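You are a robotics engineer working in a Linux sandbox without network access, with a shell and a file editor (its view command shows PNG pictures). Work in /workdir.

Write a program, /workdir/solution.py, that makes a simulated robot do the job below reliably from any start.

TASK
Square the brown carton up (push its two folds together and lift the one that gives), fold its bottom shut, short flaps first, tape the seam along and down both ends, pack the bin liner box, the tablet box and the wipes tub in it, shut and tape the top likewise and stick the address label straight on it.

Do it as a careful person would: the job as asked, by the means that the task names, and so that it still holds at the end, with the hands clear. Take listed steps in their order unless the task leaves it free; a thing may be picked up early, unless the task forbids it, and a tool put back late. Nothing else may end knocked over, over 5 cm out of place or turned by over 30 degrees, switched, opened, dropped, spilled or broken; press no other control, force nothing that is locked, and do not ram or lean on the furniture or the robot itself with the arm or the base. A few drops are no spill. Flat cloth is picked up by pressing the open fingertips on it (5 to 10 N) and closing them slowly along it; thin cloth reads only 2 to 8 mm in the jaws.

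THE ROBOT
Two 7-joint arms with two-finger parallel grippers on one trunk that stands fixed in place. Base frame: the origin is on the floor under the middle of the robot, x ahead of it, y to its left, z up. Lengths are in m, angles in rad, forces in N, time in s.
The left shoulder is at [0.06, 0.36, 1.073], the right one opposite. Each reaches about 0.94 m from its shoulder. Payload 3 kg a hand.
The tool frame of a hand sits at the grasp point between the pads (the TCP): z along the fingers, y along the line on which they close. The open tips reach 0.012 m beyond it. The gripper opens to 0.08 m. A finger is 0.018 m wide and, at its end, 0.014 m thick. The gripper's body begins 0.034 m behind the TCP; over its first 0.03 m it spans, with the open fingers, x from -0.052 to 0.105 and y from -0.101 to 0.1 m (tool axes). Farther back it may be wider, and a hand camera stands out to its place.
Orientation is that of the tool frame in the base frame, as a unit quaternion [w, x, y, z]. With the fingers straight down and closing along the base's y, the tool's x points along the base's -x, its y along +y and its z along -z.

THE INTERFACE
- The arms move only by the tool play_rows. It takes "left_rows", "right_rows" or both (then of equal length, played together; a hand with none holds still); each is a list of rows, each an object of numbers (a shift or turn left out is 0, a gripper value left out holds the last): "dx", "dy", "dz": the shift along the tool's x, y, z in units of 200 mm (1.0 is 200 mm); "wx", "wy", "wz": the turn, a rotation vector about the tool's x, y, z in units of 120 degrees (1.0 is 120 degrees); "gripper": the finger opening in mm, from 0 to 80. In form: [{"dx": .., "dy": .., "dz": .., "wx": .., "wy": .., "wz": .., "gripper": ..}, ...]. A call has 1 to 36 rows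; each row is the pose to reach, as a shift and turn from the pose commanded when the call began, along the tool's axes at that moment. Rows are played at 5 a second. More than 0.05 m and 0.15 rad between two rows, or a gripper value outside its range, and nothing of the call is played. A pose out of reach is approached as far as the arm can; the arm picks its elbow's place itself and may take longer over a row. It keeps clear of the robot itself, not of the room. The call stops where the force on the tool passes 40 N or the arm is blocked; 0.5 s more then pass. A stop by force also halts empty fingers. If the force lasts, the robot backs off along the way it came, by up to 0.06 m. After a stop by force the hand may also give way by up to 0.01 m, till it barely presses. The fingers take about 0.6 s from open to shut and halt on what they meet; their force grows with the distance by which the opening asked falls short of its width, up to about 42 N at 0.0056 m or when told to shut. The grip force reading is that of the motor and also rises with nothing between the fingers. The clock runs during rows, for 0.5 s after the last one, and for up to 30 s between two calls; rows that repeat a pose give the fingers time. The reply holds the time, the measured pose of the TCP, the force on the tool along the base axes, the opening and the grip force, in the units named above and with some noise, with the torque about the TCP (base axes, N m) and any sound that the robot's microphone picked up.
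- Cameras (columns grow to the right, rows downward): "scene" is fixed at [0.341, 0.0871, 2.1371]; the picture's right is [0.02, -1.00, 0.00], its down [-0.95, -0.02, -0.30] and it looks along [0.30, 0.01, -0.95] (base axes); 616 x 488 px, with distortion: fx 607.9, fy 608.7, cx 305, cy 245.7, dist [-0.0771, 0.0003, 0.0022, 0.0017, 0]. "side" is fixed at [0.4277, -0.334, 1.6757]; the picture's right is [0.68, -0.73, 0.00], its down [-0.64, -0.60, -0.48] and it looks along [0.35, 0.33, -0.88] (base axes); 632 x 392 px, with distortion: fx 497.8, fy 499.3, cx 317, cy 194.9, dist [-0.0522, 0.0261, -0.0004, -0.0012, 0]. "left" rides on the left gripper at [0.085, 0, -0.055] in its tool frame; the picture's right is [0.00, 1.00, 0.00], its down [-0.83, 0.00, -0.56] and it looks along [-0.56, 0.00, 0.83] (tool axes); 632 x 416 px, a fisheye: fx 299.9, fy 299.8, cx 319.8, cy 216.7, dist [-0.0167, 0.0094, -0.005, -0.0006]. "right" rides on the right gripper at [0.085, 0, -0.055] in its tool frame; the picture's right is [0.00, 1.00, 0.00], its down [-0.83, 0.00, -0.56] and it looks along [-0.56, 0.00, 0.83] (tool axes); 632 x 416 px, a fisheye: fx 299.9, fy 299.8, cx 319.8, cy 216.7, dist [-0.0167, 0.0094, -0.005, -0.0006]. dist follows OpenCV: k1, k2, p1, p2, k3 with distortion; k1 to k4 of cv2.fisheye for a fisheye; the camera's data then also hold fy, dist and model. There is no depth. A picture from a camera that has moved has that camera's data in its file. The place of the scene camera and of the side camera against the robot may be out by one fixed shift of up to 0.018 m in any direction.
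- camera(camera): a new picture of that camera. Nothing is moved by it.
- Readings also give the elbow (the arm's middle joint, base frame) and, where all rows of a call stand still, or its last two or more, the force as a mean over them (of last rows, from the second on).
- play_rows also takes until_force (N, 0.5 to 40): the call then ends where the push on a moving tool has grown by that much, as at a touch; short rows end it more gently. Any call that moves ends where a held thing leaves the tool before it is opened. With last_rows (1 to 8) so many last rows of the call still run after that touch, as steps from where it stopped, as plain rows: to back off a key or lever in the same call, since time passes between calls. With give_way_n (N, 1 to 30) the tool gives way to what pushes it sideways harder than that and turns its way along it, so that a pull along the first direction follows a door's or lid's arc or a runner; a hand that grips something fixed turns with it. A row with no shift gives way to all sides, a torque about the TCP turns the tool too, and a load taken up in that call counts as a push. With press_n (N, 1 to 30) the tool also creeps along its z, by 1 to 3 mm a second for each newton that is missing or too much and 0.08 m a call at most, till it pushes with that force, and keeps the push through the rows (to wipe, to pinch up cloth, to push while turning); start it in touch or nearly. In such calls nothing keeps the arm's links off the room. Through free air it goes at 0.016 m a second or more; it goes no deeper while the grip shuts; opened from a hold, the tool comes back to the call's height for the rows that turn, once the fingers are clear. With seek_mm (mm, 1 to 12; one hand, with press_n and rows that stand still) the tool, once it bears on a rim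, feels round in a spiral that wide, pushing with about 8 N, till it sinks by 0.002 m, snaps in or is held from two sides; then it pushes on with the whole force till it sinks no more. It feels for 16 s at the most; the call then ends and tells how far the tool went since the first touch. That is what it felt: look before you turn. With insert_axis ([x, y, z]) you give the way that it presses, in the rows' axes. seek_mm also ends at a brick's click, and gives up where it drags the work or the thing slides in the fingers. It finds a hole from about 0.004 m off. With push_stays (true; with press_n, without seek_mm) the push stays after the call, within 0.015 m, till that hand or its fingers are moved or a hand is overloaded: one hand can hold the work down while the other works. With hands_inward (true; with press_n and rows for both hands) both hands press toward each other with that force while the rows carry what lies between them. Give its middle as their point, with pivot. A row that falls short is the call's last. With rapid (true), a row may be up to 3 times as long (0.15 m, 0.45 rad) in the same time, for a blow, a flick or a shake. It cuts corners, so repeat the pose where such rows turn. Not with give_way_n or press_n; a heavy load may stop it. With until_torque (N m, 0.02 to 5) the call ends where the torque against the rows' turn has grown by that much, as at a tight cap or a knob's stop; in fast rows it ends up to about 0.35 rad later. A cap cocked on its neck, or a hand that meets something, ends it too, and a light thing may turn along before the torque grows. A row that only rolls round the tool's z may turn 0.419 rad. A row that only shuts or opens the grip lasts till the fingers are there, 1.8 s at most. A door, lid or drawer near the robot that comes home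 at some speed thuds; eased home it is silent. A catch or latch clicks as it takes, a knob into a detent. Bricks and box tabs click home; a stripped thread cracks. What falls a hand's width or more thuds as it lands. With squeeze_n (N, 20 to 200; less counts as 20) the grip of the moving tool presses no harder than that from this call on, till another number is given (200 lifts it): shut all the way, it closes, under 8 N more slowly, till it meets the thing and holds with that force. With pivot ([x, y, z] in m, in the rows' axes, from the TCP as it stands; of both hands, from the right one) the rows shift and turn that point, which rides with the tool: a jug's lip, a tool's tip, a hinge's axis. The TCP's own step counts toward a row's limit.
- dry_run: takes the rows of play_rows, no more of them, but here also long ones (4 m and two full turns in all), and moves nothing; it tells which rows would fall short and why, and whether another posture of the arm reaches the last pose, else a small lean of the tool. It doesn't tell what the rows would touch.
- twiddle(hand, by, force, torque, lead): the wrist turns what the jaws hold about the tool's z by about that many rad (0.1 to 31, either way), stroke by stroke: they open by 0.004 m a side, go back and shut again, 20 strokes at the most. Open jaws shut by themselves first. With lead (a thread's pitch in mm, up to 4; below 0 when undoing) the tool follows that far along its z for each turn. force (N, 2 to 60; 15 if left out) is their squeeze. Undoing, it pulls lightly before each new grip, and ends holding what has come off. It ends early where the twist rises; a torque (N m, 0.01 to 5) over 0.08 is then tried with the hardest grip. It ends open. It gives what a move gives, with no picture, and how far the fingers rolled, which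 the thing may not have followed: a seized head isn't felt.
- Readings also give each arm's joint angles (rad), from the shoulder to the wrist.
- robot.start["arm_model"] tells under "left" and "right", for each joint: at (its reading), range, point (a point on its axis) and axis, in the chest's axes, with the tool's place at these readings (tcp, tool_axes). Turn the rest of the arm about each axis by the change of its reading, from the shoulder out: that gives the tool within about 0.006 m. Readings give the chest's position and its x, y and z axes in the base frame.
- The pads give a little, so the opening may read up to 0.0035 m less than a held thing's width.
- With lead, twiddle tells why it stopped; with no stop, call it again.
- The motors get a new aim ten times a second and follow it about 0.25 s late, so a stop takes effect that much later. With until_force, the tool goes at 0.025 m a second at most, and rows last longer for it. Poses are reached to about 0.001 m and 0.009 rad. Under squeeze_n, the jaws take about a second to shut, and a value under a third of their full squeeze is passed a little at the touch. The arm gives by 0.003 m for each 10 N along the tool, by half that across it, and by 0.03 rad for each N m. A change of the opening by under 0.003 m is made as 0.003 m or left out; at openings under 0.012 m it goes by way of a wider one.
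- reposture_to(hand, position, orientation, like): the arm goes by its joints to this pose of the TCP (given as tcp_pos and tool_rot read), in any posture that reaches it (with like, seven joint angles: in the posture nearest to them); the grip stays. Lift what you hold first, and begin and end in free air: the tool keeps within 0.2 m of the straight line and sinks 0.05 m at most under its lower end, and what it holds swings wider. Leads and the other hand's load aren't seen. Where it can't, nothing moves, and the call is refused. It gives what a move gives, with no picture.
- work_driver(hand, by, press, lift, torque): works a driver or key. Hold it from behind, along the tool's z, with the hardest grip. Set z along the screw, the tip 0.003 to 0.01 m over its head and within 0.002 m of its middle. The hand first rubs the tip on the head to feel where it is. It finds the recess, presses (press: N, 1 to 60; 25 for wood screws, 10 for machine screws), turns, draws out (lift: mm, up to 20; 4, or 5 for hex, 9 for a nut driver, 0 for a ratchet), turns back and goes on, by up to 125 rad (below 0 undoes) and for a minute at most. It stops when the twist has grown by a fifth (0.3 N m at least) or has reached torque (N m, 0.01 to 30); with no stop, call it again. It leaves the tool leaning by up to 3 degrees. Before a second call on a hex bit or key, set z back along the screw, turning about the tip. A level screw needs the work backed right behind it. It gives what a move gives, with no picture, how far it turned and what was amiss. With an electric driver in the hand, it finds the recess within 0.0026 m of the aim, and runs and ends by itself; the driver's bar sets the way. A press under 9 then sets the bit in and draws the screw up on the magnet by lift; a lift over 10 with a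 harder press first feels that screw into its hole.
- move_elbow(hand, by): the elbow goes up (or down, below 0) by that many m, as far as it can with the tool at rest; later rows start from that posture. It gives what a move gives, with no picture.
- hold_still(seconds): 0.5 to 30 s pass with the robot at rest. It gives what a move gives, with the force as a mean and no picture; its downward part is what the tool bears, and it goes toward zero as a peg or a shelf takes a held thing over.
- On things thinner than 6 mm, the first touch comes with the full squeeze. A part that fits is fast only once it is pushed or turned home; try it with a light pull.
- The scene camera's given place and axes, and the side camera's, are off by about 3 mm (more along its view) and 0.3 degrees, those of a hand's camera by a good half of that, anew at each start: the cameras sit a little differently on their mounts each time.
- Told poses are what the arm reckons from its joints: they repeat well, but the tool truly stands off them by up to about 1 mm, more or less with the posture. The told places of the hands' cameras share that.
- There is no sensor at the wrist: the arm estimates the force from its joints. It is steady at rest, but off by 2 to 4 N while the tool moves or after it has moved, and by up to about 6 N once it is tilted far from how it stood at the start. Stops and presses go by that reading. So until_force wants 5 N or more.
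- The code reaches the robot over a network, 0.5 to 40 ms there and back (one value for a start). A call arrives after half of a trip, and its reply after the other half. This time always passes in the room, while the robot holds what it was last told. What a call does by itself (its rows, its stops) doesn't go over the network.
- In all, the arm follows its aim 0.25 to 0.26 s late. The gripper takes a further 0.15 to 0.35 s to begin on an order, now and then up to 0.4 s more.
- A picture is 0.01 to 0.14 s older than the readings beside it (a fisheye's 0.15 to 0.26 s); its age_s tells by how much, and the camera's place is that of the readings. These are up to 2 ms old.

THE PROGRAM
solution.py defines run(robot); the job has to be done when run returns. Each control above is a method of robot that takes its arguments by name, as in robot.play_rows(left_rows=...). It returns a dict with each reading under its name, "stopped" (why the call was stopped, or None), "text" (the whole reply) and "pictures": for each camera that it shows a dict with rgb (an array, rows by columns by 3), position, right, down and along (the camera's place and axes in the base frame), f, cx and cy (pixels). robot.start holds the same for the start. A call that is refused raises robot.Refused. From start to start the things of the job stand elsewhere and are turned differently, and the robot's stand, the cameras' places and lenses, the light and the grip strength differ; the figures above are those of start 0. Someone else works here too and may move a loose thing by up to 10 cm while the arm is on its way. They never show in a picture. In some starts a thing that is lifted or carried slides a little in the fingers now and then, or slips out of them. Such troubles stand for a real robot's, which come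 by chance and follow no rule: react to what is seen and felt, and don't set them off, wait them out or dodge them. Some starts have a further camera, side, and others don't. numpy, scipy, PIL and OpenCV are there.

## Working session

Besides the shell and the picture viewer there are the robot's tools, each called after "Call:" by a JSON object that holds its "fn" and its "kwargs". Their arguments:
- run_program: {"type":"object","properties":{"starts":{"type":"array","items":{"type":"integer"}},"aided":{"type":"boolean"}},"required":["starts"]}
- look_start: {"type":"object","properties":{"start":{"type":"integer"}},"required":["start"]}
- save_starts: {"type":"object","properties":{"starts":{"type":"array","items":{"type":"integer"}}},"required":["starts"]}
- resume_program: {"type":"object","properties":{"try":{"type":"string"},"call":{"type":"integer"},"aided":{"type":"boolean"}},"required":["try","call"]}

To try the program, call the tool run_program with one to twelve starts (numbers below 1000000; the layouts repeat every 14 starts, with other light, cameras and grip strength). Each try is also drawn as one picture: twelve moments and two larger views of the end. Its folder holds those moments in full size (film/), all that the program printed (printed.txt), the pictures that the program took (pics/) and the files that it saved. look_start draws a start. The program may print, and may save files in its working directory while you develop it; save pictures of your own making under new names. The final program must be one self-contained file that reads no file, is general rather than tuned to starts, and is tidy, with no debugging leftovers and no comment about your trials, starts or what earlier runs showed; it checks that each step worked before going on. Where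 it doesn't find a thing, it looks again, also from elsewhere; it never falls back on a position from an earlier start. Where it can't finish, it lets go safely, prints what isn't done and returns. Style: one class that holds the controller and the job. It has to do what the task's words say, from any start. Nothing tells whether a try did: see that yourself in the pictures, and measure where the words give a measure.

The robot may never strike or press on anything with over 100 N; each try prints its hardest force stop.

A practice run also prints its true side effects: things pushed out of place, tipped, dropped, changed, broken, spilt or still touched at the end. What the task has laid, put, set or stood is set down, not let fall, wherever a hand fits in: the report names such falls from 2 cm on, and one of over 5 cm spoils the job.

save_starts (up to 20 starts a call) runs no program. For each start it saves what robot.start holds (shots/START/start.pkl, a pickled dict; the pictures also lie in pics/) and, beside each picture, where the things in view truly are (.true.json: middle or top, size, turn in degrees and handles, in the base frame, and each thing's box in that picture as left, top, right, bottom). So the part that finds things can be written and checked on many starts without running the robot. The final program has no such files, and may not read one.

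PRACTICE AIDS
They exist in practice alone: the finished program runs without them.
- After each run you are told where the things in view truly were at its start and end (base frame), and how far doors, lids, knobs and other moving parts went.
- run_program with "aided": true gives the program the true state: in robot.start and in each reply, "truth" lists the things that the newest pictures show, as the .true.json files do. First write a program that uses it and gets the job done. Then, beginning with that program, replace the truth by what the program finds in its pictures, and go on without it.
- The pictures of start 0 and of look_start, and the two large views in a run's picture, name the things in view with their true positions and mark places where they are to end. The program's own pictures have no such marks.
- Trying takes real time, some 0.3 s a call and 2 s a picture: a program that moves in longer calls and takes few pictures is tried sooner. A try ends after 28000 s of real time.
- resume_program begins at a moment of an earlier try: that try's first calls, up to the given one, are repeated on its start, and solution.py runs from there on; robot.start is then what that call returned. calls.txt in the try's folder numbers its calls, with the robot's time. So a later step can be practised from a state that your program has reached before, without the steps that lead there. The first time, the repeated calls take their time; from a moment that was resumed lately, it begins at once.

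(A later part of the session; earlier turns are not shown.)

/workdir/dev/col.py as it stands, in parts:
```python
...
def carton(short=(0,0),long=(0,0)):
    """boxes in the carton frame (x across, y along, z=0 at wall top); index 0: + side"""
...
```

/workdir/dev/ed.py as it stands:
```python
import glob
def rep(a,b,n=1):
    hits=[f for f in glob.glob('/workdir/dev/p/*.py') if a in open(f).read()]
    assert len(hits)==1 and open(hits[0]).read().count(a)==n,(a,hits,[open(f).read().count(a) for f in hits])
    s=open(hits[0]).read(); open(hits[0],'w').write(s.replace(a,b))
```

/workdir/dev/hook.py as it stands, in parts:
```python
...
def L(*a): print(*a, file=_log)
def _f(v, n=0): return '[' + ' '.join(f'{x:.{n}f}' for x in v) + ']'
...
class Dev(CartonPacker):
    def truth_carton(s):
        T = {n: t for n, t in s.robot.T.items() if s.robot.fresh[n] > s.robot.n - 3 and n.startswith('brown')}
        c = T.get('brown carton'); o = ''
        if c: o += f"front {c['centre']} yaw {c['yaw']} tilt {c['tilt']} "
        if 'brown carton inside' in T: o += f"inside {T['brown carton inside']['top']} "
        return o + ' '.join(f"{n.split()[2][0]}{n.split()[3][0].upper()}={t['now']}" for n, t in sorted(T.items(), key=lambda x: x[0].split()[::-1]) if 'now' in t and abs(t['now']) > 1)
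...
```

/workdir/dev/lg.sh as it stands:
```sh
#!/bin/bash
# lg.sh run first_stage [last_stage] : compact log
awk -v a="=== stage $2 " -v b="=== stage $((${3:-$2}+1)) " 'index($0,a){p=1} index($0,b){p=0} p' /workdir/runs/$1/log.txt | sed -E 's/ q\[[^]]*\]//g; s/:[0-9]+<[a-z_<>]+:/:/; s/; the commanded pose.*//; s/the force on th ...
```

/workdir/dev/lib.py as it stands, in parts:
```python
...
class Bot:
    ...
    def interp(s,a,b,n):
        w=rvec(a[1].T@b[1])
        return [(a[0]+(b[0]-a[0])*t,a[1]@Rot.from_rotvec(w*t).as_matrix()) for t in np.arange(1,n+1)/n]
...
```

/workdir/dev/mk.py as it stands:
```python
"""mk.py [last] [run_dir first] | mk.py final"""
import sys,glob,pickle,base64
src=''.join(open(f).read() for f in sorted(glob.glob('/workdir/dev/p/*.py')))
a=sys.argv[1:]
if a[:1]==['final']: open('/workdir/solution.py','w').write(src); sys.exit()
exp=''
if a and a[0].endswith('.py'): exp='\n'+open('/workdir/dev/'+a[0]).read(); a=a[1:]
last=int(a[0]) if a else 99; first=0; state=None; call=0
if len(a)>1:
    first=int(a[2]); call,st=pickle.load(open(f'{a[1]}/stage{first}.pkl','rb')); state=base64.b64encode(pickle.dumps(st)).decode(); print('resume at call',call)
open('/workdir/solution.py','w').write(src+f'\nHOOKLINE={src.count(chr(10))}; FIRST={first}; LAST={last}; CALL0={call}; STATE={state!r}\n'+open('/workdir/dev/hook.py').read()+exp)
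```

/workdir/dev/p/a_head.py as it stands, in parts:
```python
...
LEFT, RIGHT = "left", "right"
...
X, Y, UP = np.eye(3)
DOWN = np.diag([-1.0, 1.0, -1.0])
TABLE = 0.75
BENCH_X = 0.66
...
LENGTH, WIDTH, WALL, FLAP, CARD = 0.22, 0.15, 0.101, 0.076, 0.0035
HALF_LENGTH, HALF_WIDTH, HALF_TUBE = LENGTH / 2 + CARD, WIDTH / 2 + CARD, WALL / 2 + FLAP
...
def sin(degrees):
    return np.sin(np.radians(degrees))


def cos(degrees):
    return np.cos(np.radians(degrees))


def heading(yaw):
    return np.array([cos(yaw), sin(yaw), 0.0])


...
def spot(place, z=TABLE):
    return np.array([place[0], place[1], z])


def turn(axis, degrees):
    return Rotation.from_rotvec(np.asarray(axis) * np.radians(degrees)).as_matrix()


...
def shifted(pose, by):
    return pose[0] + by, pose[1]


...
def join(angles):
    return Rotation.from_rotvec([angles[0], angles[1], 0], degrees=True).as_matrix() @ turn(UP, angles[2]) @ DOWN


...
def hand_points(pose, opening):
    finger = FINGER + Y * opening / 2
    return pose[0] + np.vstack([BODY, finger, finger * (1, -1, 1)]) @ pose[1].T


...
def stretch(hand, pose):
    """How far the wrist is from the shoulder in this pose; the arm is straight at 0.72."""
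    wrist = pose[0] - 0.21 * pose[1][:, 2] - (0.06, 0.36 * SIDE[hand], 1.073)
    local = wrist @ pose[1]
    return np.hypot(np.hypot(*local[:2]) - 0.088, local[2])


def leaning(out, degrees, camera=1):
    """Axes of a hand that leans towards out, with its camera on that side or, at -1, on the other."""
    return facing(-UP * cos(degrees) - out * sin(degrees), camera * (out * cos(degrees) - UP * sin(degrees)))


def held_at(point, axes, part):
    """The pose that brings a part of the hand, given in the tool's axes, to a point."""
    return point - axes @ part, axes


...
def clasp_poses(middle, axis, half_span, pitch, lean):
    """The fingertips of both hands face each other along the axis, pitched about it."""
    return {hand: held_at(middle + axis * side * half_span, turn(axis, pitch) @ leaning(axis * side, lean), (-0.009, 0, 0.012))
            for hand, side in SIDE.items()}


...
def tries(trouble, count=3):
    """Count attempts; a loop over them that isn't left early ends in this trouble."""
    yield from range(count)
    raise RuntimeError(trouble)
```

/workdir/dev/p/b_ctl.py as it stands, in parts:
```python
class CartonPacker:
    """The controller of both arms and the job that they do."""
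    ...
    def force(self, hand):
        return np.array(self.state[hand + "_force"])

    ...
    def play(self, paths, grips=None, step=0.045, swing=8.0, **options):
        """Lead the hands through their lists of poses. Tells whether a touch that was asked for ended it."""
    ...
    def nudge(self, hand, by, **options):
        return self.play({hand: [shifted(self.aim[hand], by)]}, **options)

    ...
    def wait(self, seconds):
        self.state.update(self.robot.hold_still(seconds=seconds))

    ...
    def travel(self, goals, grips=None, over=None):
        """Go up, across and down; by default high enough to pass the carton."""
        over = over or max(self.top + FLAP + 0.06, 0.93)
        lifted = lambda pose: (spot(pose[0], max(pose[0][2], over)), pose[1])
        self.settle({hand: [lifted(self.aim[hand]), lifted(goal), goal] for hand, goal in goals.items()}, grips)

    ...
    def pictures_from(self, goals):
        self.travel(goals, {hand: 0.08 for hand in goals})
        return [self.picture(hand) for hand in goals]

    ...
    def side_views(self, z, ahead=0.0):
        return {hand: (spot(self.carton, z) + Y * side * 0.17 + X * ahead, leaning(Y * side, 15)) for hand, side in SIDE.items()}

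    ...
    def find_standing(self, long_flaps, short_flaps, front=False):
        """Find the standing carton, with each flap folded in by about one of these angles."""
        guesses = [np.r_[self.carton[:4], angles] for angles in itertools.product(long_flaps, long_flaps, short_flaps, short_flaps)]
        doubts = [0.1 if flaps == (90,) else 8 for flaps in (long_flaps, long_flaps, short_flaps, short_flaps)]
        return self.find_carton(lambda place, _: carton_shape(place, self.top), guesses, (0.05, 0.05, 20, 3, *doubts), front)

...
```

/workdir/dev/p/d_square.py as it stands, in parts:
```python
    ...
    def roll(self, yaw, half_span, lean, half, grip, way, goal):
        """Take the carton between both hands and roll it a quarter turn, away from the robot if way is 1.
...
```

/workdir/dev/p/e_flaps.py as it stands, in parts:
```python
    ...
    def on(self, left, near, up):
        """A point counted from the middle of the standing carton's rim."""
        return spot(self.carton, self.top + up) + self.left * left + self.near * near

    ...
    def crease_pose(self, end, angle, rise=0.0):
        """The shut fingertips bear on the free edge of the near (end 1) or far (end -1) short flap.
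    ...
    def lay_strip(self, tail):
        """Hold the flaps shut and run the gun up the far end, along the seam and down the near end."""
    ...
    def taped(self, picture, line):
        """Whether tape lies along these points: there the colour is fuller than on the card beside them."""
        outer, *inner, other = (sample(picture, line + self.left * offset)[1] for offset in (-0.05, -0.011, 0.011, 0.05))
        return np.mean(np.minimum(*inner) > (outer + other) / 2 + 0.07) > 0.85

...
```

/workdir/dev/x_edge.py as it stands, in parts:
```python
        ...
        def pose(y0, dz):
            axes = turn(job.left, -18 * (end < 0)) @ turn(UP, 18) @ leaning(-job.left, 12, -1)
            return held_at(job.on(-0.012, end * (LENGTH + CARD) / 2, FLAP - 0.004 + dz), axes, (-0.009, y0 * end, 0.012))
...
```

```bash
cd /workdir; bash dev/lg.sh 050_start33 6 6 | head -70; ls runs/050_start33
```

```text
=== stage 6 folding the short bottom flaps after call 91
92 t215 travel:523  |l [668 108 1086] F[-0.6 0.0 0.4] w80.2 g0 T[-0.10 0.03 0.16] |r [668 -232 1086] F[-1.2 -0.8 -0.9] w79.4 g0 T[0.22 -0.27 0.02]
   FIT ('[666.8 -62.1]', '[-0.1 0.0 -42.9 -43.1 -0.3 0.2]') sc 0.96
   TRUE front [0.667, -0.139, 0.876] yaw 0.0 tilt 90 inside [0.667, -0.062, 0.921] bB=-43.0 fB=-42.8 bW=90.1 lW=89.9 rW=89.9
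95 t217 fold_short_flaps:1206  |l [668 208 1087] F[1.4 -0.2 0.4] w80.2 g0 T[-0.15 0.13 0.01]
96 t223 travel:956  |r [777 -68 1017] F[1.1 -0.6 -0.6] w0.0 g22 T[-0.01 0.13 -0.07]
97 t227 fold_short_flaps:1206  |r [712 -66 940] F[-4.9 -1.9 32.9] w0.0 g22 T[0.08 -1.34 0.33]
98 t236 wait:958 hold_still |l [668 207 1087] F[0.5 -0.1 1.6] w80.2 g0 T[-0.07 0.17 0.09] |r [708 -67 920] F[-0.2 0.2 3.5] w0.0 g22 T[0.28 -0.28 0.17]
99 t237 fold_short_flaps:1206  |r [720 -67 985] F[0.0 -1.4 -1.2] w0.0 g22 T[0.20 -0.07 0.01]
100 t239 travel:956  |r [549 -71 1018] F[-0.4 -0.6 -0.3] w0.0 g22 T[0.06 -0.09 0.00]
101 t244 fold_short_flaps:1206  |r [624 -67 935] F[-2.6 -1.0 31.3] w0.0 g22 T[0.04 0.16 0.14]
102 t252 wait:958 hold_still |l [667 207 1087] F[0.4 -0.8 0.8] w80.2 g0 T[-0.06 0.10 0.05] |r [624 -67 935] F[-2.7 -0.7 31.1] w0.0 g21 T[0.03 0.21 0.12]
103 t254 fold_short_flaps:1206  |r [608 -69 983] F[2.4 -0.8 -1.2] w0.0 g22 T[0.34 0.15 0.14]
104 t259 travel:523  |l [667 108 1087] F[2.0 1.0 1.1] w80.2 g0 T[-0.22 0.19 0.03] |r [667 -231 1086] F[0.6 -1.9 -1.0] w80.2 g0 T[0.37 0.07 0.04]
   FIT ('[753.2 -77.0]', '[-9.4 -1.8 -40.2 -32.3 36.6 62.0]') sc 0.85
   TRUE front [0.738, -0.151, 0.876] yaw -9.0 tilt 90 inside [0.75, -0.075, 0.921] bB=-42.7 fB=-42.4 lB=59.4 rB=41.6 bT=1.3 bW=92.2 lW=87.8 rW=87.8
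107 t261 fold_short_flaps:1206  |l [683 206 1087] F[0.9 0.0 0.5] w80.2 g0 T[-0.02 0.15 0.08]
108 t268 travel:956  |r [817 -92 1006] F[-1.5 -0.8 -2.1] w0.0 g22 T[-0.03 -0.13 0.08]
109 t272 fold_short_flaps:1206  |r [793 -88 920] F[-0.8 -1.6 3.9] w0.0 g22 T[0.38 0.17 0.20]
110 t281 wait:958 hold_still |l [683 206 1087] F[1.7 0.4 0.6] w80.2 g0 T[-0.05 0.13 0.10] |r [793 -88 920] F[-0.3 -1.5 3.4] w0.0 g22 T[0.36 0.15 0.18]
111 t282 fold_short_flaps:1206  |r [805 -90 986] F[-1.1 -0.4 -1.1] w0.0 g23 T[0.27 -0.13 0.09]
112 t288 travel:523  |l [753 92 1087] F[0.2 -0.4 0.1] w80.2 g0 T[-0.03 0.02 0.04] |r [753 -248 1086] F[0.4 -2.0 -0.9] w79.8 g0 T[0.31 -0.10 0.19]
   FIT ('[752.9 -76.8]', '[-9.3 -2.2 -40.7 -42.3 62.0 62.0]') sc 0.92
   TRUE front [0.738, -0.152, 0.876] yaw -9.0 tilt 90 inside [0.75, -0.076, 0.921] bB=-42.7 fB=-42.4 lB=59.4 rB=63.9 bW=92.6 lW=87.4 rW=87.4
c002_left.pkl
c003_right.pkl
c005_left.pkl
c006_right.pkl
c008_left.pkl
c009_right.pkl
c011_left.pkl
c013_right.pkl
c015_left.pkl
c026_left.pkl
c027_right.pkl
c029_left.pkl
c030_right.pkl
c036_left.pkl
c037_right.pkl
c054_left.pkl
c055_right.pkl
c057_left.pkl
c058_right.pkl
c065_left.pkl
c066_right.pkl
c074_left.pkl
c075_right.pkl
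c077_left.pkl
c078_right.pkl
c080_left.pkl
c081_right.pkl
c087_left.pkl
c088_right.pkl
c090_left.pkl
c091_right.pkl
c093_left.pkl
c094_right.pkl
c105_left.pkl
c106_right.pkl
c113_left.pkl
c114_right.pkl
c116_left.pkl
c117_right.pkl
c130_left.pkl
c131_right.pkl
c133_left.pkl
c134_right.pkl
c138_right.pkl
c148_right.pkl
c158_left.pkl
c159_right.pkl
c163_right.pkl
c173_right.pkl
c183_left.pkl
c184_right.pkl
c188_right.pkl
c198_right.pkl
calls.txt
film
film.png
log.txt
pics
printed.txt
solution.py
stage0.pkl
stage1.pkl
stage2.pkl
stage3.pkl
stage4.pkl
stage5.pkl
stage6.pkl
stage7.pkl
stage8.pkl
```

```bash
cd /workdir; cat > dev/x_edge2.py <<'EOF'
def experiment(job):
    job.find_standing((-42,), (0,)); job.nudge(LEFT, job.left * 0.1)
    for end in (-1, 1):
        job.travel({RIGHT: job.crease_pose(end, 0, 0.008)}, {RIGHT: 0}, over=job.top + FLAP + 0.05)
        f0 = job.force(RIGHT)
        A = np.linspace(0, 108, 18)
        for part in (A[:2], A[2:4], A[4:6], A[6:8], A[8:10], A[10:14], A[14:]):
            job.play({RIGHT: [job.crease_pose(end, a) for a in part]})
            job.robot.camera(camera=LEFT)
            L(f'EDGE end {end} a {part[-1]:.0f} F', _f(job.force(RIGHT) - f0, 1), _f((job.pose(RIGHT)[0] - job.aim[RIGHT][0]) * 1000, 1), job.truth_carton())
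        job.wait(8)
        job.play({RIGHT: [job.crease_pose(end, angle) for angle in np.linspace(100, 50, 5)]})
    job.find_standing((-42,), (62, 0))
EOF
python3 dev/mk.py x_edge2.py 6 runs/050_start33 6
```

```text
resume at call 91
```

Call:
{"fn": "resume_program", "kwargs": {"try": "050_start33", "call": 91, "aided": true}}

```text
start 33: the program ran to its end; ended at 264 s after 41 calls; force stops 0; side effects: none; picture: runs/052_start33/film.png
truly, at the start (base frame, m): brown carton middle [0.705, 0.005, 0.752], turned -93.0 degrees; bin liner box middle [0.695, 0.293, 0.772], turned 153.0 degrees; brown carton inside top [0.661, 0.008, 0.828], turned -93.0 degrees; tablet box middle [0.928, 0.144, 0.775], turned 61.0 degrees; wipes tub middle [0.607, 0.204, 0.785], turned -92.0 degrees; address label middle [0.857, 0.331, 0.825], turned -60.0 degrees; brown carton back wall middle [0.697, -0.145, 0.761], turned to 178.0 degrees (shut 90.0, open 0.0); brown carton back bottom flap middle [0.608, -0.14, 0.761], turned to 0.0 degrees (shut 90.0, open 0.0); brown carton right wall middle [0.695, -0.18, 0.754], turned to 2.0 degrees (shut 90.0, open 0.0); brown carton right bottom flap middle [0.61, -0.175, 0.754], turned to -0.0 degrees (shut 90.0, open 0.0); brown carton back top flap middle [0.786, -0.15, 0.761], turned to 0.0 degrees (shut 90.0, open 0.0); brown carton right top flap middle [0.78, -0.184, 0.754], turned to -0.0 degrees (shut 90.0, open 0.0); brown carton left bottom flap middle [0.623, 0.045, 0.758], turned to 0.0 degrees (shut 90.0, open 0.0); brown carton front bottom flap middle [0.617, 0.01, 0.752], turned to 0.0 degrees (shut 90.0, open 0.0); brown carton left wall middle [0.707, 0.04, 0.758], turned to 2.0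 degrees (shut 90.0, open 0.0); brown carton front top flap middle [0.794, 0.0, 0.752], turned to 0.0 degrees (shut 90.0, open 0.0)
truly, at the end (base frame, m): brown carton middle [0.668, -0.138, 0.876], turned 1.0 degrees; bin liner box middle [0.695, 0.293, 0.772], turned 153.0 degrees; brown carton inside top [0.667, -0.062, 0.921], turned 1.0 degrees; tablet box middle [0.928, 0.144, 0.775], turned 61.0 degrees; wipes tub middle [0.601, 0.41, 0.785], turned -92.0 degrees; address label middle [0.857, 0.331, 0.825], turned -60.0 degrees; brown carton back bottom flap middle [0.668, 0.041, 0.955], turned to -42.9 degrees (shut 90.0, open 0.0); brown carton front bottom flap middle [0.668, -0.164, 0.955], turned to -42.7 degrees (shut 90.0, open 0.0); brown carton back wall middle [0.669, 0.015, 0.876], turned to 91.3 degrees (shut 90.0, open 0.0); brown carton left bottom flap middle [0.591, -0.063, 0.94], turned to 63.6 degrees (shut 90.0, open 0.0); brown carton right bottom flap middle [0.746, -0.06, 0.94], turned to 63.6 degrees (shut 90.0, open 0.0); brown carton left wall middle [0.556, -0.063, 0.876], turned to 88.7 degrees (shut 90.0, open 0.0); brown carton right wall middle [0.78, -0.06, 0.876], turned to 88.7 degrees (shut 90.0, open 0.0); brown carton back top flap middle [0.669, 0.015, 0.788], turned to 0.9 degrees (shut 90.0, open 0.0); brown carton front top flap middle [0.668, -0.138, 0.788], turned to 0.5 degrees (shut 90.0, open 0.0); brown carton left top flap middle [0.556, -0.063, 0.792], turned to -0.0 degrees (shut 90.0, open 0.0)
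truly, parts that move: brown carton back wall turns from 90 (shut) to 0 (open) degrees: 178 at the start, 90.1 to 178 on the way, 91.3 at the end; brown carton back bottom flap turns from 90 (shut) to 0 (open) degrees: 0 at the start, -43 to 0 on the way, -42.9 at the end; brown carton right wall turns from 90 (shut) to 0 (open) degrees: 2 at the start, 2 to 89.9 on the way, 88.7 at the end; brown carton right bottom flap turns from 90 (shut) to 0 (open) degrees: -0 at the start, -0 to 107.7 on the way, 63.6 at the end; brown carton back top flap turns from 90 (shut) to 0 (open) degrees: 0 at the start, 0 to 1.4 on the way, 0.9 at the end; brown carton right top flap turns from 90 (shut) to 0 (open) degrees: -0 at the start, -0 to -0 on the way, -0 at the end; brown carton left bottom flap turns from 90 (shut) to 0 (open) degrees: 0 at the start, 0 to 107.6 on the way, 63.6 at the end; brown carton front bottom flap turns from 90 (shut) to 0 (open) degrees: 0 at the start, -42.8 to 0 on the way, -42.7 at the end
The carton is packed, taped and labelled.
```

```bash
cd /workdir; grep EDGE runs/052_start33/log.txt | cut -c1-220
```

```text
EDGE end -1 a 6 F [0.6 -0.5 6.3] [0.7 -0.7 3.1] front [0.667, -0.138, 0.876] yaw 0.0 tilt 90 inside [0.667, -0.062, 0.921] bB=-43.0 fB=-42.8 rB=6.1 bW=90.1 lW=89.9 rW=89.9
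EDGE end -1 a 19 F [1.7 1.3 5.2] [1.5 -0.1 3.8] front [0.666, -0.138, 0.876] yaw 0.0 tilt 90 inside [0.665, -0.061, 0.921] bB=-43.0 fB=-42.8 rB=17.0 bW=90.7 lW=89.3 rW=89.3
EDGE end -1 a 32 F [1.3 -0.6 4.4] [0.8 -0.1 3.4] front [0.666, -0.138, 0.876] yaw 0.0 tilt 90 inside [0.665, -0.062, 0.921] bB=-43.0 fB=-42.8 rB=29.8 bW=90.6 lW=89.4 rW=89.4
EDGE end -1 a 44 F [-1.0 0.1 6.8] [0.4 0.0 3.3] front [0.665, -0.138, 0.876] yaw 0.0 tilt 90 inside [0.665, -0.061, 0.921] bB=-43.0 fB=-42.8 rB=41.8 bW=90.7 lW=89.3 rW=89.3
EDGE end -1 a 57 F [-2.9 0.9 3.8] [-0.2 0.5 1.9] front [0.667, -0.138, 0.877] yaw 0.0 tilt 90 inside [0.666, -0.061, 0.922] bB=-43.0 fB=-42.8 rB=56.8 bW=90.7 lW=89.3 rW=89.3
EDGE end -1 a 83 F [-1.6 1.2 3.2] [0.1 0.4 0.9] front [0.669, -0.139, 0.876] yaw 1.0 tilt 90 inside [0.668, -0.062, 0.921] bB=-43.0 fB=-42.8 rB=83.2 bW=90.7 lW=89.3 rW=89.3
EDGE end -1 a 108 F [-1.2 1.2 2.3] [0.3 0.6 0.3] front [0.67, -0.139, 0.876] yaw 1.0 tilt 90 inside [0.669, -0.062, 0.921] bB=-43.0 fB=-42.8 rB=107.5 bW=90.8 lW=89.2 rW=89.2
EDGE end 1 a 6 F [-3.9 -1.8 6.1] [0.1 1.3 2.6] front [0.67, -0.138, 0.876] yaw 1.0 tilt 90 inside [0.669, -0.061, 0.921] bB=-42.9 fB=-42.7 lB=6.5 rB=63.6 bT=1.4 bW=90.7 lW=89.3 rW=89.3
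EDGE end 1 a 19 F [-2.1 1.3 5.3] [-0.1 1.2 2.9] front [0.672, -0.138, 0.876] yaw 1.0 tilt 90 inside [0.672, -0.061, 0.921] bB=-42.9 fB=-42.7 lB=17.1 rB=63.6 bT=1.4 bW=90.7 lW=89.3 rW=89.3
EDGE end 1 a 32 F [-1.5 0.0 5.7] [-0.0 1.1 3.2] front [0.672, -0.138, 0.876] yaw 1.0 tilt 90 inside [0.672, -0.061, 0.921] bB=-42.9 fB=-42.7 lB=29.5 rB=63.6 bT=1.4 bW=90.7 lW=89.3 rW=89.3
EDGE end 1 a 44 F [-1.1 0.8 4.9] [0.6 1.2 2.6] front [0.672, -0.138, 0.876] yaw 1.0 tilt 90 inside [0.672, -0.061, 0.921] bB=-42.9 fB=-42.7 lB=42.3 rB=63.6 bT=1.4 bW=90.7 lW=89.3 rW=89.3
EDGE end 1 a 57 F [0.6 0.1 5.0] [1.5 0.4 2.4] front [0.672, -0.139, 0.877] yaw 1.0 tilt 90 inside [0.671, -0.062, 0.921] bB=-42.9 fB=-42.7 lB=55.5 rB=63.6 bW=90.7 lW=89.3 rW=89.3
EDGE end 1 a 83 F [-0.3 1.1 1.7] [0.6 0.2 0.9] front [0.669, -0.139, 0.876] yaw 1.0 tilt 90 inside [0.668, -0.062, 0.921] bB=-42.9 fB=-42.7 lB=82.9 rB=63.5 bW=90.9 lW=89.1 rW=89.1
EDGE end 1 a 108 F [0.0 -0.5 2.3] [0.3 0.3 1.5] front [0.667, -0.138, 0.876] yaw 1.0 tilt 90 inside [0.666, -0.062, 0.921] bB=-42.9 fB=-42.7 lB=107.4 rB=69.7 bW=91.0 lW=89.0 rW=89.0
```

```bash
cd /workdir/dev
python3 - <<'EOF'
from ed import rep
rep('''        axes = turn(self.left, np.interp(angle, (20, 75), (-18, 0)) * (end < 0)) @ turn(UP, 18) @ leaning(-self.left, 12, -1)
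        height = FLAP * cos(angle) + CARD / 2 * sin(angle) - np.interp(angle, (25, 45), (0.007, 0.005))
        height += 0.018 * np.tan(np.radians(max(angle - 90, 0)))
        return held_at(self.on(-0.012, end * ((LENGTH + CARD) / 2 - FLAP * sin(angle)), height + rise), axes, (-0.009, 0.004 * end, 0.012))
''','''        askew, lean, sunk = (np.interp(angle, (25, 60), limits) for limits in ((-36, -18), (30, 12), (0.008, 0.005)))
        height = FLAP * cos(angle) + CARD / 2 * sin(angle) + 0.014 * np.tan(np.radians(max(angle - 90, 0))) - sunk
        edge = self.on(-0.012, end * ((LENGTH + CARD) / 2 - FLAP * sin(angle)), height + rise)
        return held_at(edge, turn(UP, askew) @ leaning(-self.left, lean, -1), (-0.009, 0, 0.012))
''')
rep('''        for _ in tries("the short flaps don't stay down", 4):
            self.find_standing((-42,), (62, 0))
            if min(self.carton[6:8]) > 40:
                return
            self.nudge(LEFT, self.left * 0.1)
            for end, start in zip((-1, 1), self.carton[6:8]):
                if start < 40:
                    self.travel({RIGHT: self.crease_pose(end, start, 0.008)}, {RIGHT: 0}, over=self.top + FLAP + 0.05)
                    self.play({RIGHT: [self.crease_pose(end, angle) for angle in np.linspace(start, 108, 18)]})
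                    self.wait(8)
                    self.play({RIGHT: [self.crease_pose(end, angle) for angle in np.linspace(100, 50, 5)]})
''','''        for _ in tries("the short flaps don't stay down", 6):
            self.find_standing((-42,), (62, 0))
            if min(self.carton[6:8]) > 40:
                return
            end, start = (-1, self.carton[6]) if self.carton[6] <= 40 else (1, self.carton[7])
            self.travel({RIGHT: self.crease_pose(end, start, 0.01), LEFT: shifted(self.aim[LEFT], self.left * 0.1)},
                        {RIGHT: 0}, over=self.top + FLAP + 0.05)
            self.play({RIGHT: [self.crease_pose(end, angle) for angle in np.r_[start, start, np.linspace(start, 108, 22)]]})
            self.wait(8)
            self.play({RIGHT: [self.crease_pose(end, angle) for angle in np.linspace(100, 50, 5)]})
''')
rep('''        self.find_standing((90, 52), (90,))
        self.nudge(LEFT, self.left * 0.15)
        results = []
        for end, aside, near, twist in ((1, -0.03, 0.15, 0), (-1, -0.05, -0.12, 160)):
            picture, = self.pictures_from({RIGHT: (self.on(aside, near, 0.1), turn(UP, self.carton[2] + twist) @ DOWN)})
            results += [self.taped(picture, [self.on(0, end * HALF_LENGTH, up) for up in np.linspace(-0.035, -0.008, 10)]),
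                        self.taped(picture, [self.on(0, end * along, CARD) for along in np.linspace(0, 0.105, 20)])]
        self.travel({RIGHT: self.side_views(1.08)[RIGHT]})
        return all(results)
''','''        def wall(end):
            return [self.on(0, end * HALF_LENGTH, up) for up in np.linspace(-0.035, -0.008, 10)]

        self.find_standing((90,), (90,))
        self.nudge(LEFT, self.left * 0.15)
        axes = turn(UP, self.carton[2]) @ DOWN
        near, = self.pictures_from({RIGHT: (self.on(-0.03, 0.15, 0.1), axes)})
        far, = self.pictures_from({RIGHT: (self.on(-0.05, -0.125, 0.06), turn(self.left, -20) @ turn(UP, 160) @ axes)})
        self.travel({RIGHT: self.side_views(1.08)[RIGHT]})
        seam = [self.on(0, along, CARD) for along in np.linspace(-0.105, 0.105, 30)]
        return self.taped(near, wall(1)) and self.taped(near, seam) and self.taped(far, wall(-1))
''')
rep('''        """Take the carton between both hands and roll it a quarter turn, away from the robot if way is 1.

        The hands face each other along yaw. half holds half the carton's depth and height before the roll,
        grip where the hands take it: ahead of its middle and above the table.
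        """
        def clasp(share, gap, rise=0.0, pitch=None):
            axis = heading(yaw + (90 - yaw) * share)
            middle = spot(self.carton[:2] + (goal - self.carton[:2]) * share, TABLE + rise + half @ (sin(90 * share), cos(90 * share)))
            middle += turn(axis, way * 90 * share) @ (np.cross(axis, UP) * grip[0] + UP * (grip[1] - half[1]))
            return clasp_poses(middle, axis, half_span + gap, 10 + way * (90 * share - 45) if pitch is None else pitch, lean)
''','''        """Take the carton between both hands and roll it a quarter turn onto the goal.

        It rolls away from the robot if way is 1, towards it if way is -1, and only slides if way is 0.
        The hands face each other along yaw. half holds half the carton's depth and height before the roll,
        grip where the hands take it: ahead of its middle and above the table.
        """
        def clasp(share, gap, rise=0.0, pitch=None):
            axis, angle = heading(yaw + (90 - yaw) * share), way * 90 * share
            height = TABLE + rise * abs(way) + half @ (abs(sin(angle)), cos(angle))
            middle = spot(self.carton[:2] + (goal - self.carton[:2]) * share, height)
            middle += turn(axis, angle) @ (np.cross(axis, UP) * grip[0] + UP * (grip[1] - half[1]))
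            return clasp_poses(middle, axis, half_span + gap, 10 + angle - 45 * way if pitch is None else pitch, lean)
''')
rep('''        self.carton[:2] = goal

    def swing_to_bench''','''        self.carton[:2] = goal

    def slide_to_bench(self):
        """Bring the shut carton back to the bench if it has wandered off."""
        goal = (BENCH_X, self.bench)
        for _ in tries("the carton can't be slid into place"):
            self.find_standing((52, 90), (90,))
            if np.linalg.norm(self.carton[:2] - goal) < 0.022 and abs(self.carton[2]) < 6:
                return
            self.roll(self.carton[2] + 90, HALF_WIDTH, 46, (0, 0), (0, self.top - TABLE - 0.04), 0, goal)
            self.carton[2] = 0

    def swing_to_bench''')
rep('''            self.find_standing((52, 90), (90,))
            self.lay_strip(tail)
''','''            self.slide_to_bench()
            self.lay_strip(tail)
''')
EOF
cat > t_r.py <<'EOF'
import sys,glob
src=''.join(open(f).read() for f in sorted(glob.glob('/workdir/dev/p/*.py'))); exec(src)
j=CartonPacker.__new__(CartonPacker)
for top in (.9265,.8525):
  for x,y in ((.66,-.06),(.68,0),(.68,-.11)):
    j.carton=np.array([x,y,0,0.]); j.top=top
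    print(top,x,y,'crease',[round(stretch(RIGHT,j.crease_pose(-1,a,r)),3) for a,r in ((0,.05),(0,0),(25,0),(45,0),(60,0),(108,0))],
      'far',round(stretch(RIGHT,(j.on(-.05,-.125,.06),turn(j.left,-20)@turn(UP,160)@DOWN)),3),round(stretch(RIGHT,(j.on(-.05,-.125,.136),turn(j.left,-20)@turn(UP,160)@DOWN)),3))
j.carton=np.array([.66,-.06,0,0,-42,-42,0,0]); j.top=.9265
# clearance to long flaps
for end in (1,-1):
  o=[]
  for a in range(0,109,12):
    P=hand_points(j.crease_pose(end,a),0)-j.on(0,0,0); d=1
    for s in (1,-1):
      q=np.c_[P[:,1]*s-.0768,P[:,2]]; u=np.array([sin(38),cos(38)]); t=np.clip(q@u,-.0,.076); dd=np.linalg.norm(q-np.outer(t,u),axis=1); dd=np.hypot(dd,np.maximum(np.abs(P[:,0])-.11,0)); d=min(d,dd.min())
    o.append(round(d*1000))
  print(end,o)
EOF
python3 t_r.py
```

```text
0.9265 0.66 -0.06 crease [np.float64(0.617), np.float64(0.608), np.float64(0.577), np.float64(0.591), np.float64(0.603), np.float64(0.591)] far 0.622 0.636
0.9265 0.68 0 crease [np.float64(0.655), np.float64(0.647), np.float64(0.617), np.float64(0.632), np.float64(0.645), np.float64(0.633)] far 0.663 0.677
0.9265 0.68 -0.11 crease [np.float64(0.622), np.float64(0.613), np.float64(0.582), np.float64(0.595), np.float64(0.605), np.float64(0.593)] far 0.625 0.639
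0.8525 0.66 -0.06 crease [np.float64(0.605), np.float64(0.602), np.float64(0.572), np.float64(0.584), np.float64(0.596), np.float64(0.591)] far 0.616 0.622
0.8525 0.68 0 crease [np.float64(0.644), np.float64(0.642), np.float64(0.612), np.float64(0.626), np.float64(0.638), np.float64(0.633)] far 0.658 0.663
0.8525 0.68 -0.11 crease [np.float64(0.61), np.float64(0.607), np.float64(0.576), np.float64(0.588), np.float64(0.598), np.float64(0.592)] far 0.619 0.625
1 [49, 48, 44, 48, 53, 57, 48, 38, 30, 22]
-1 [61, 60, 54, 55, 57, 57, 48, 38, 30, 22]
```

```bash
cd /workdir; python3 dev/mk.py; python3 -c "import solution"; rm -f log.txt
```

```text
(no output)
```

Call:
{"fn": "run_program", "kwargs": {"starts": [42,43,44,45], "aided": true}}

```text
start 42: the program ran to its end; ended at 345 s after 145 calls; force stops 0; side effects: none; picture: runs/053_start42/film.png
truly, at the start (base frame, m): brown carton middle [0.74, 0.025, 0.752], turned -90.0 degrees; bin liner box middle [0.708, 0.396, 0.772], turned 97.0 degrees; brown carton inside top [0.695, 0.025, 0.828], turned -90.0 degrees; tablet box middle [0.768, 0.261, 0.775], turned -127.0 degrees; wipes tub middle [0.607, 0.333, 0.785], turned 42.0 degrees; address label middle [0.875, 0.31, 0.825], turned -90.0 degrees; brown carton back bottom flap middle [0.651, -0.125, 0.761], turned to 0.0 degrees (shut 90.0, open 0.0); brown carton right bottom flap middle [0.655, -0.16, 0.754], turned to -0.0 degrees (shut 90.0, open 0.0); brown carton back wall middle [0.74, -0.125, 0.761], turned to 178.0 degrees (shut 90.0, open 0.0); brown carton right wall middle [0.74, -0.161, 0.754], turned to 2.0 degrees (shut 90.0, open 0.0); brown carton front bottom flap middle [0.651, 0.025, 0.752], turned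 to 0.0 degrees (shut 90.0, open 0.0); brown carton right top flap middle [0.825, -0.16, 0.754], turned to -0.0 degrees (shut 90.0, open 0.0); brown carton back top flap middle [0.829, -0.125, 0.761], turned to 0.0 degrees (shut 90.0, open 0.0); red tape gun middle [0.749, -0.386, 0.779], turned 10.0 degrees; brown carton left bottom flap middle [0.655, 0.06, 0.758], turned to 0.0 degrees (shut 90.0, open 0.0); brown carton left wall middle [0.74, 0.06, 0.758], turned to 2.0 degrees (shut 90.0, open 0.0)
truly, at the end (base frame, m): brown carton middle [0.618, -0.098, 0.876], turned -2.0 degrees; bin liner box middle [0.708, 0.396, 0.772], turned 97.0 degrees; brown carton inside top [0.62, -0.022, 0.921], turned -2.0 degrees; tablet box middle [0.768, 0.261, 0.775], turned -127.0 degrees; wipes tub middle [0.607, 0.333, 0.785], turned 42.0 degrees; address label middle [0.875, 0.31, 0.825], turned -90.0 degrees; brown carton front bottom flap middle [0.619, -0.068, 0.95], turned to 52.7 degrees (shut 90.0, open 0.0); brown carton left bottom flap middle [0.509, -0.018, 0.961], turned to -1.5 degrees (shut 90.0, open 0.0); brown carton back bottom flap middle [0.625, 0.025, 0.95], turned to 52.7 degrees (shut 90.0, open 0.0); brown carton right bottom flap middle [0.696, -0.023, 0.924], turned to 88.2 degrees (shut 90.0, open 0.0); brown carton back wall middle [0.626, 0.055, 0.876], turned to 91.4 degrees (shut 90.0, open 0.0); brown carton left wall middle [0.51, -0.018, 0.876], turned to 88.6 degrees (shut 90.0, open 0.0); brown carton right wall middle [0.734, -0.025, 0.876], turned to 88.6 degrees (shut 90.0, open 0.0); brown carton front top flap middle [0.618, -0.098, 0.788], turned to 0.7 degrees (shut 90.0, open 0.0); brown carton back top flap middle [0.626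, 0.054, 0.788], turned to 1.3 degrees (shut 90.0, open 0.0)
truly, parts that move: brown carton back bottom flap turns from 90 (shut) to 0 (open) degrees: 0 at the start, -74.5 to 90.3 on the way, 52.7 at the end; brown carton right bottom flap turns from 90 (shut) to 0 (open) degrees: -0 at the start, -0 to 116.8 on the way, 88.2 at the end; brown carton back wall turns from 90 (shut) to 0 (open) degrees: 178 at the start, 45.4 to 178 on the way, 91.4 at the end; brown carton right wall turns from 90 (shut) to 0 (open) degrees: 2 at the start, 2 to 134.6 on the way, 88.6 at the end; brown carton front bottom flap turns from 90 (shut) to 0 (open) degrees: 0 at the start, -75 to 90.3 on the way, 52.7 at the end; brown carton right top flap turns from 90 (shut) to 0 (open) degrees: -0 at the start, -0 to -0 on the way, -0 at the end; brown carton back top flap turns from 90 (shut) to 0 (open) degrees: 0 at the start, -0.2 to 9.7 on the way, 1.3 at the end; brown carton left bottom flap turns from 90 (shut) to 0 (open) degrees: 0 at the start, -2.1 to 0 on the way, -1.5 at the end
trouble in folding the long bottom flaps : the carton isn't found as it should be
trouble in folding the long bottom flaps : the carton isn't found as it should be
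trouble in folding the long bottom flaps : the carton isn't found as it should be
Given up because the carton isn't found as it should be. Not done: folding the long bottom flaps; taping the bottom; turning the carton upright; setting it straight again; opening the long top flaps; packing the goods; folding the short top flaps; folding the long top flaps; taping the top; sticking the label on; pressing the label down straight

start 43: the program ran to its end; ended at 344 s after 144 calls; force stops 0; side effects: none; picture: runs/053_start43/film.png
truly, at the start (base frame, m): brown carton middle [0.74, 0.025, 0.752], turned -90.0 degrees; bin liner box middle [0.655, 0.329, 0.772], turned 119.0 degrees; brown carton inside top [0.695, 0.025, 0.828], turned -90.0 degrees; tablet box middle [0.798, 0.194, 0.775], turned -126.0 degrees; wipes tub middle [0.719, 0.227, 0.785], turned 177.0 degrees; address label middle [0.875, 0.31, 0.825], turned -90.0 degrees; brown carton back bottom flap middle [0.651, -0.125, 0.761], turned to 0.0 degrees (shut 90.0, open 0.0); brown carton right bottom flap middle [0.655, -0.16, 0.754], turned to -0.0 degrees (shut 90.0, open 0.0); brown carton back wall middle [0.74, -0.125, 0.761], turned to 178.0 degrees (shut 90.0, open 0.0); brown carton right wall middle [0.74, -0.161, 0.754], turned to 2.0 degrees (shut 90.0, open 0.0); brown carton front bottom flap middle [0.651, 0.025, 0.752], turned to 0.0 degrees (shut 90.0, open 0.0); brown carton left bottom flap middle [0.655, 0.06, 0.758], turned to 0.0 degrees (shut 90.0, open 0.0); brown carton left wall middle [0.74, 0.06, 0.758], turned to 2.0 degrees (shut 90.0, open 0.0); brown carton back top flap middle [0.829, -0.125, 0.761], turned to 0.0 degrees (shut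 90.0, open 0.0); brown carton right top flap middle [0.825, -0.16, 0.754], turned to -0.0 degrees (shut 90.0, open 0.0); red tape gun middle [0.749, -0.386, 0.779], turned 10.0 degrees
truly, at the end (base frame, m): brown carton middle [0.623, -0.127, 0.876], turned -3.0 degrees; bin liner box middle [0.655, 0.329, 0.772], turned 119.0 degrees; brown carton inside top [0.626, -0.051, 0.921], turned -3.0 degrees; tablet box middle [0.798, 0.194, 0.775], turned -126.0 degrees; wipes tub middle [0.719, 0.227, 0.785], turned 177.0 degrees; address label middle [0.875, 0.31, 0.825], turned -90.0 degrees; brown carton front bottom flap middle [0.624, -0.097, 0.95], turned to 52.6 degrees (shut 90.0, open 0.0); brown carton left bottom flap middle [0.515, -0.046, 0.961], turned to -1.3 degrees (shut 90.0, open 0.0); brown carton back bottom flap middle [0.631, -0.004, 0.95], turned to 52.8 degrees (shut 90.0, open 0.0); brown carton right bottom flap middle [0.701, -0.053, 0.925], turned to 87.9 degrees (shut 90.0, open 0.0); brown carton back wall middle [0.632, 0.026, 0.876], turned to 91.0 degrees (shut 90.0, open 0.0); brown carton left wall middle [0.516, -0.046, 0.876], turned to 89.0 degrees (shut 90.0, open 0.0); brown carton right wall middle [0.739, -0.056, 0.876], turned to 89.0 degrees (shut 90.0, open 0.0); brown carton front top flap middle [0.623, -0.127, 0.788], turned to 1.1 degrees (shut 90.0, open 0.0); brown carton back top flap middle [0.632, 0.025, 0.788], turned to 1.3 degrees (shut 90.0, open 0.0)
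truly, parts that move: brown carton back bottom flap turns from 90 (shut) to 0 (open) degrees: 0 at the start, -75.2 to 90.3 on the way, 52.8 at the end; brown carton right bottom flap turns from 90 (shut) to 0 (open) degrees: -0 at the start, -0 to 122.6 on the way, 87.9 at the end; brown carton back wall turns from 90 (shut) to 0 (open) degrees: 178 at the start, 45.4 to 178 on the way, 91 at the end; brown carton right wall turns from 90 (shut) to 0 (open) degrees: 2 at the start, 2 to 134.6 on the way, 89 at the end; brown carton front bottom flap turns from 90 (shut) to 0 (open) degrees: 0 at the start, -73.9 to 90.1 on the way, 52.6 at the end; brown carton left bottom flap turns from 90 (shut) to 0 (open) degrees: 0 at the start, -1.3 to 0 on the way, -1.3 at the end; brown carton left wall turns from 90 (shut) to 0 (open) degrees: 2 at the start, 2 to 134.6 on the way, 89 at the end; brown carton back top flap turns from 90 (shut) to 0 (open) degrees: 0 at the start, -2.6 to 7.5 on the way, 1.3 at the end
trouble in folding the long bottom flaps : the carton isn't found as it should be
trouble in folding the long bottom flaps : the carton isn't found as it should be
trouble in folding the long bottom flaps : the carton isn't found as it should be
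Given up because the carton isn't found as it should be. Not done: folding the long bottom flaps; taping the bottom; turning the carton upright; setting it straight again; opening the long top flaps; packing the goods; folding the short top flaps; folding the long top flaps; taping the top; sticking the label on; pressing the label down straight

start 44: the program ran to its end; ended at 361 s after 151 calls; force stops 0; side effects: none; picture: runs/053_start44/film.png
truly, at the start (base frame, m): brown carton middle [0.668, -0.035, 0.752], turned -60.0 degrees; bin liner box middle [0.729, 0.339, 0.772], turned 157.0 degrees; brown carton inside top [0.629, -0.057, 0.828], turned -60.0 degrees; tablet box middle [0.764, 0.22, 0.775], turned -75.0 degrees; wipes tub middle [0.843, 0.211, 0.785], turned 99.0 degrees; address label middle [0.853, 0.32, 0.825], turned -87.0 degrees; brown carton back bottom flap middle [0.665, -0.209, 0.761], turned to 0.0 degrees (shut 90.0, open 0.0); brown carton back wall middle [0.742, -0.165, 0.761], turned to 178.0 degrees (shut 90.0, open 0.0); brown carton front bottom flap middle [0.591, -0.079, 0.752], turned to 0.0 degrees (shut 90.0, open 0.0); brown carton left bottom flap middle [0.577, -0.047, 0.758], turned to 0.0 degrees (shut 90.0, open 0.0); brown carton left wall middle [0.65, -0.004, 0.758], turned to 2.0 degrees (shut 90.0, open 0.0); brown carton back top flap middle [0.82, -0.121, 0.761], turned to 0.0 degrees (shut 90.0, open 0.0); brown carton front top flap middle [0.745, 0.009, 0.752], turned to 0.0 degrees (shut 90.0, open 0.0); brown carton left top flap middle [0.724, 0.038, 0.758], turned to 0.0 degrees (shut 90.0, open 0.0); leaflet middle [1.013, -0.149, 0.883], turned -81.0 degrees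; label feeder middle [0.879, 0.321, 0.787], turned -87.0 degrees
truly, at the end (base frame, m): brown carton middle [0.615, -0.108, 0.876], turned -3.0 degrees; bin liner box middle [0.729, 0.339, 0.772], turned 157.0 degrees; brown carton inside top [0.619, -0.031, 0.921], turned -3.0 degrees; tablet box middle [0.764, 0.22, 0.775], turned -75.0 degrees; wipes tub middle [0.843, 0.211, 0.785], turned 99.0 degrees; address label middle [0.853, 0.32, 0.825], turned -87.0 degrees; brown carton front bottom flap middle [0.616, -0.078, 0.95], turned to 52.6 degrees (shut 90.0, open 0.0); brown carton back bottom flap middle [0.625, 0.015, 0.95], turned to 52.8 degrees (shut 90.0, open 0.0); brown carton left bottom flap middle [0.509, -0.026, 0.961], turned to -0.0 degrees (shut 90.0, open 0.0); brown carton right bottom flap middle [0.694, -0.034, 0.924], turned to 88.3 degrees (shut 90.0, open 0.0); brown carton back wall middle [0.626, 0.045, 0.876], turned to 91.6 degrees (shut 90.0, open 0.0); brown carton left wall middle [0.509, -0.026, 0.876], turned to 88.4 degrees (shut 90.0, open 0.0); brown carton front top flap middle [0.615, -0.107, 0.788], turned to 1.1 degrees (shut 90.0, open 0.0); brown carton back top flap middle [0.626, 0.044, 0.788], turned to 1.7 degrees (shut 90.0, open 0.0)
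truly, parts that move: brown carton back bottom flap turns from 90 (shut) to 0 (open) degrees: 0 at the start, -75.3 to 90.3 on the way, 52.8 at the end; brown carton back wall turns from 90 (shut) to 0 (open) degrees: 178 at the start, 45.5 to 178 on the way, 91.6 at the end; brown carton front bottom flap turns from 90 (shut) to 0 (open) degrees: 0 at the start, -74.4 to 90.3 on the way, 52.6 at the end; brown carton left bottom flap turns from 90 (shut) to 0 (open) degrees: 0 at the start, 0 to 0 on the way, -0 at the end; brown carton left wall turns from 90 (shut) to 0 (open) degrees: 2 at the start, 2 to 134.5 on the way, 88.4 at the end; brown carton back top flap turns from 90 (shut) to 0 (open) degrees: 0 at the start, 0 to 7.3 on the way, 1.7 at the end; brown carton front top flap turns from 90 (shut) to 0 (open) degrees: 0 at the start, -0.1 to 2 on the way, 1.1 at the end; brown carton left top flap turns from 90 (shut) to 0 (open) degrees: 0 at the start, 0 to 0 on the way, -0 at the end
trouble in folding the long bottom flaps : the carton isn't found as it should be
trouble in folding the long bottom flaps : the carton isn't found as it should be
trouble in folding the long bottom flaps : the carton isn't found as it should be
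Given up because the carton isn't found as it should be. Not done: folding the long bottom flaps; taping the bottom; turning the carton upright; setting it straight again; opening the long top flaps; packing the goods; folding the short top flaps; folding the long top flaps; taping the top; sticking the label on; pressing the label down straight

start 45: the program ran to its end; ended at 244 s after 103 calls; force stops 0; side effects: none; picture: runs/053_start45/film.png
truly, at the start (base frame, m): brown carton middle [0.652, -0.002, 0.752], turned 74.0 degrees; bin liner box middle [0.676, 0.429, 0.772], turned -156.0 degrees; brown carton inside top [0.695, -0.014, 0.828], turned 74.0 degrees; tablet box middle [0.818, 0.35, 0.775], turned 46.0 degrees; wipes tub middle [0.628, 0.339, 0.785], turned -97.0 degrees; address label middle [0.928, 0.32, 0.825], turned -101.0 degrees; brown carton right top flap middle [0.621, 0.199, 0.754], turned to -0.0 degrees (shut 90.0, open 0.0); brown carton back top flap middle [0.608, 0.167, 0.761], turned to 0.0 degrees (shut 90.0, open 0.0); brown carton left wall middle [0.642, -0.036, 0.758], turned to 2.0 degrees (shut 90.0, open 0.0); brown carton left bottom flap middle [0.724, -0.059, 0.758], turned to 0.0 degrees (shut 90.0, open 0.0); brown carton left top flap middle [0.561, -0.012, 0.758], turned to 0.0 degrees (shut 90.0, open 0.0); brown carton front bottom flap middle [0.737, -0.027, 0.752], turned to 0.0 degrees (shut 90.0, open 0.0); brown carton back wall middle [0.693, 0.142, 0.761], turned to 178.0 degrees (shut 90.0, open 0.0); brown carton front top flap middle [0.567, 0.022, 0.752], turned to 0.0 degrees (shut 90.0, open 0.0); brown carton back bottom flap middle [0.779, 0.118, 0.761], turned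 to 0.0 degrees (shut 90.0, open 0.0); leaflet middle [1.006, -0.011, 0.883], turned -103.0 degrees
truly, at the end (base frame, m): brown carton middle [0.665, 0.016, 0.876], turned -179.0 degrees; bin liner box middle [0.676, 0.429, 0.772], turned -156.0 degrees; brown carton inside top [0.667, -0.061, 0.921], turned -179.0 degrees; tablet box middle [0.818, 0.35, 0.775], turned 46.0 degrees; wipes tub middle [0.628, 0.339, 0.785], turned -97.0 degrees; address label middle [0.928, 0.32, 0.825], turned -101.0 degrees; brown carton left bottom flap middle [0.779, -0.059, 0.961], turned to -0.0 degrees (shut 90.0, open 0.0); brown carton back bottom flap middle [0.669, -0.164, 0.955], turned to -43.1 degrees (shut 90.0, open 0.0); brown carton front bottom flap middle [0.665, 0.042, 0.955], turned to -43.0 degrees (shut 90.0, open 0.0); brown carton left wall middle [0.779, -0.059, 0.876], turned to 89.8 degrees (shut 90.0, open 0.0); brown carton back wall middle [0.668, -0.138, 0.876], turned to 90.2 degrees (shut 90.0, open 0.0); brown carton right bottom flap middle [0.555, -0.063, 0.961], turned to -0.0 degrees (shut 90.0, open 0.0); brown carton right wall middle [0.555, -0.063, 0.876], turned to 89.8 degrees (shut 90.0, open 0.0); brown carton left top flap middle [0.779, -0.059, 0.792], turned to -0.0 degrees (shut 90.0, open 0.0); brown carton back top flap middle [0.668, -0.137, 0.788], turned to 0.6 degrees (shut 90.0, open 0.0); brown carton front top flap middle [0.665, 0.015, 0.788], turned to 0.5 degrees (shut 90.0, open 0.0)
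truly, parts that move: brown carton right top flap turns from 90 (shut) to 0 (open) degrees: -0 at the start, -0 to -0 on the way, -0 at the end; brown carton back top flap turns from 90 (shut) to 0 (open) degrees: 0 at the start, 0 to 0.6 on the way, 0.6 at the end; brown carton left wall turns from 90 (shut) to 0 (open) degrees: 2 at the start, 2 to 134.6 on the way, 89.8 at the end; brown carton left bottom flap turns from 90 (shut) to 0 (open) degrees: 0 at the start, 0 to 0 on the way, -0 at the end; brown carton left top flap turns from 90 (shut) to 0 (open) degrees: 0 at the start, 0 to 0 on the way, -0 at the end; brown carton front bottom flap turns from 90 (shut) to 0 (open) degrees: 0 at the start, -74.8 to 0.3 on the way, -43 at the end; brown carton back wall turns from 90 (shut) to 0 (open) degrees: 178 at the start, 45.4 to 178 on the way, 90.2 at the end; brown carton front top flap turns from 90 (shut) to 0 (open) degrees: 0 at the start, 0 to 1.1 on the way, 0.5 at the end
trouble in folding the short bottom flaps : a pose is out of reach
trouble in folding the short bottom flaps : a pose is out of reach
trouble in folding the short bottom flaps : a pose is out of reach
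Given up because a pose is out of reach. Not done: folding the short bottom flaps; folding the long bottom flaps; taping the bottom; turning the carton upright; setting it straight again; opening the long top flaps; packing the goods; folding the short top flaps; folding the long top flaps; taping the top; sticking the label on; pressing the label down straight
```

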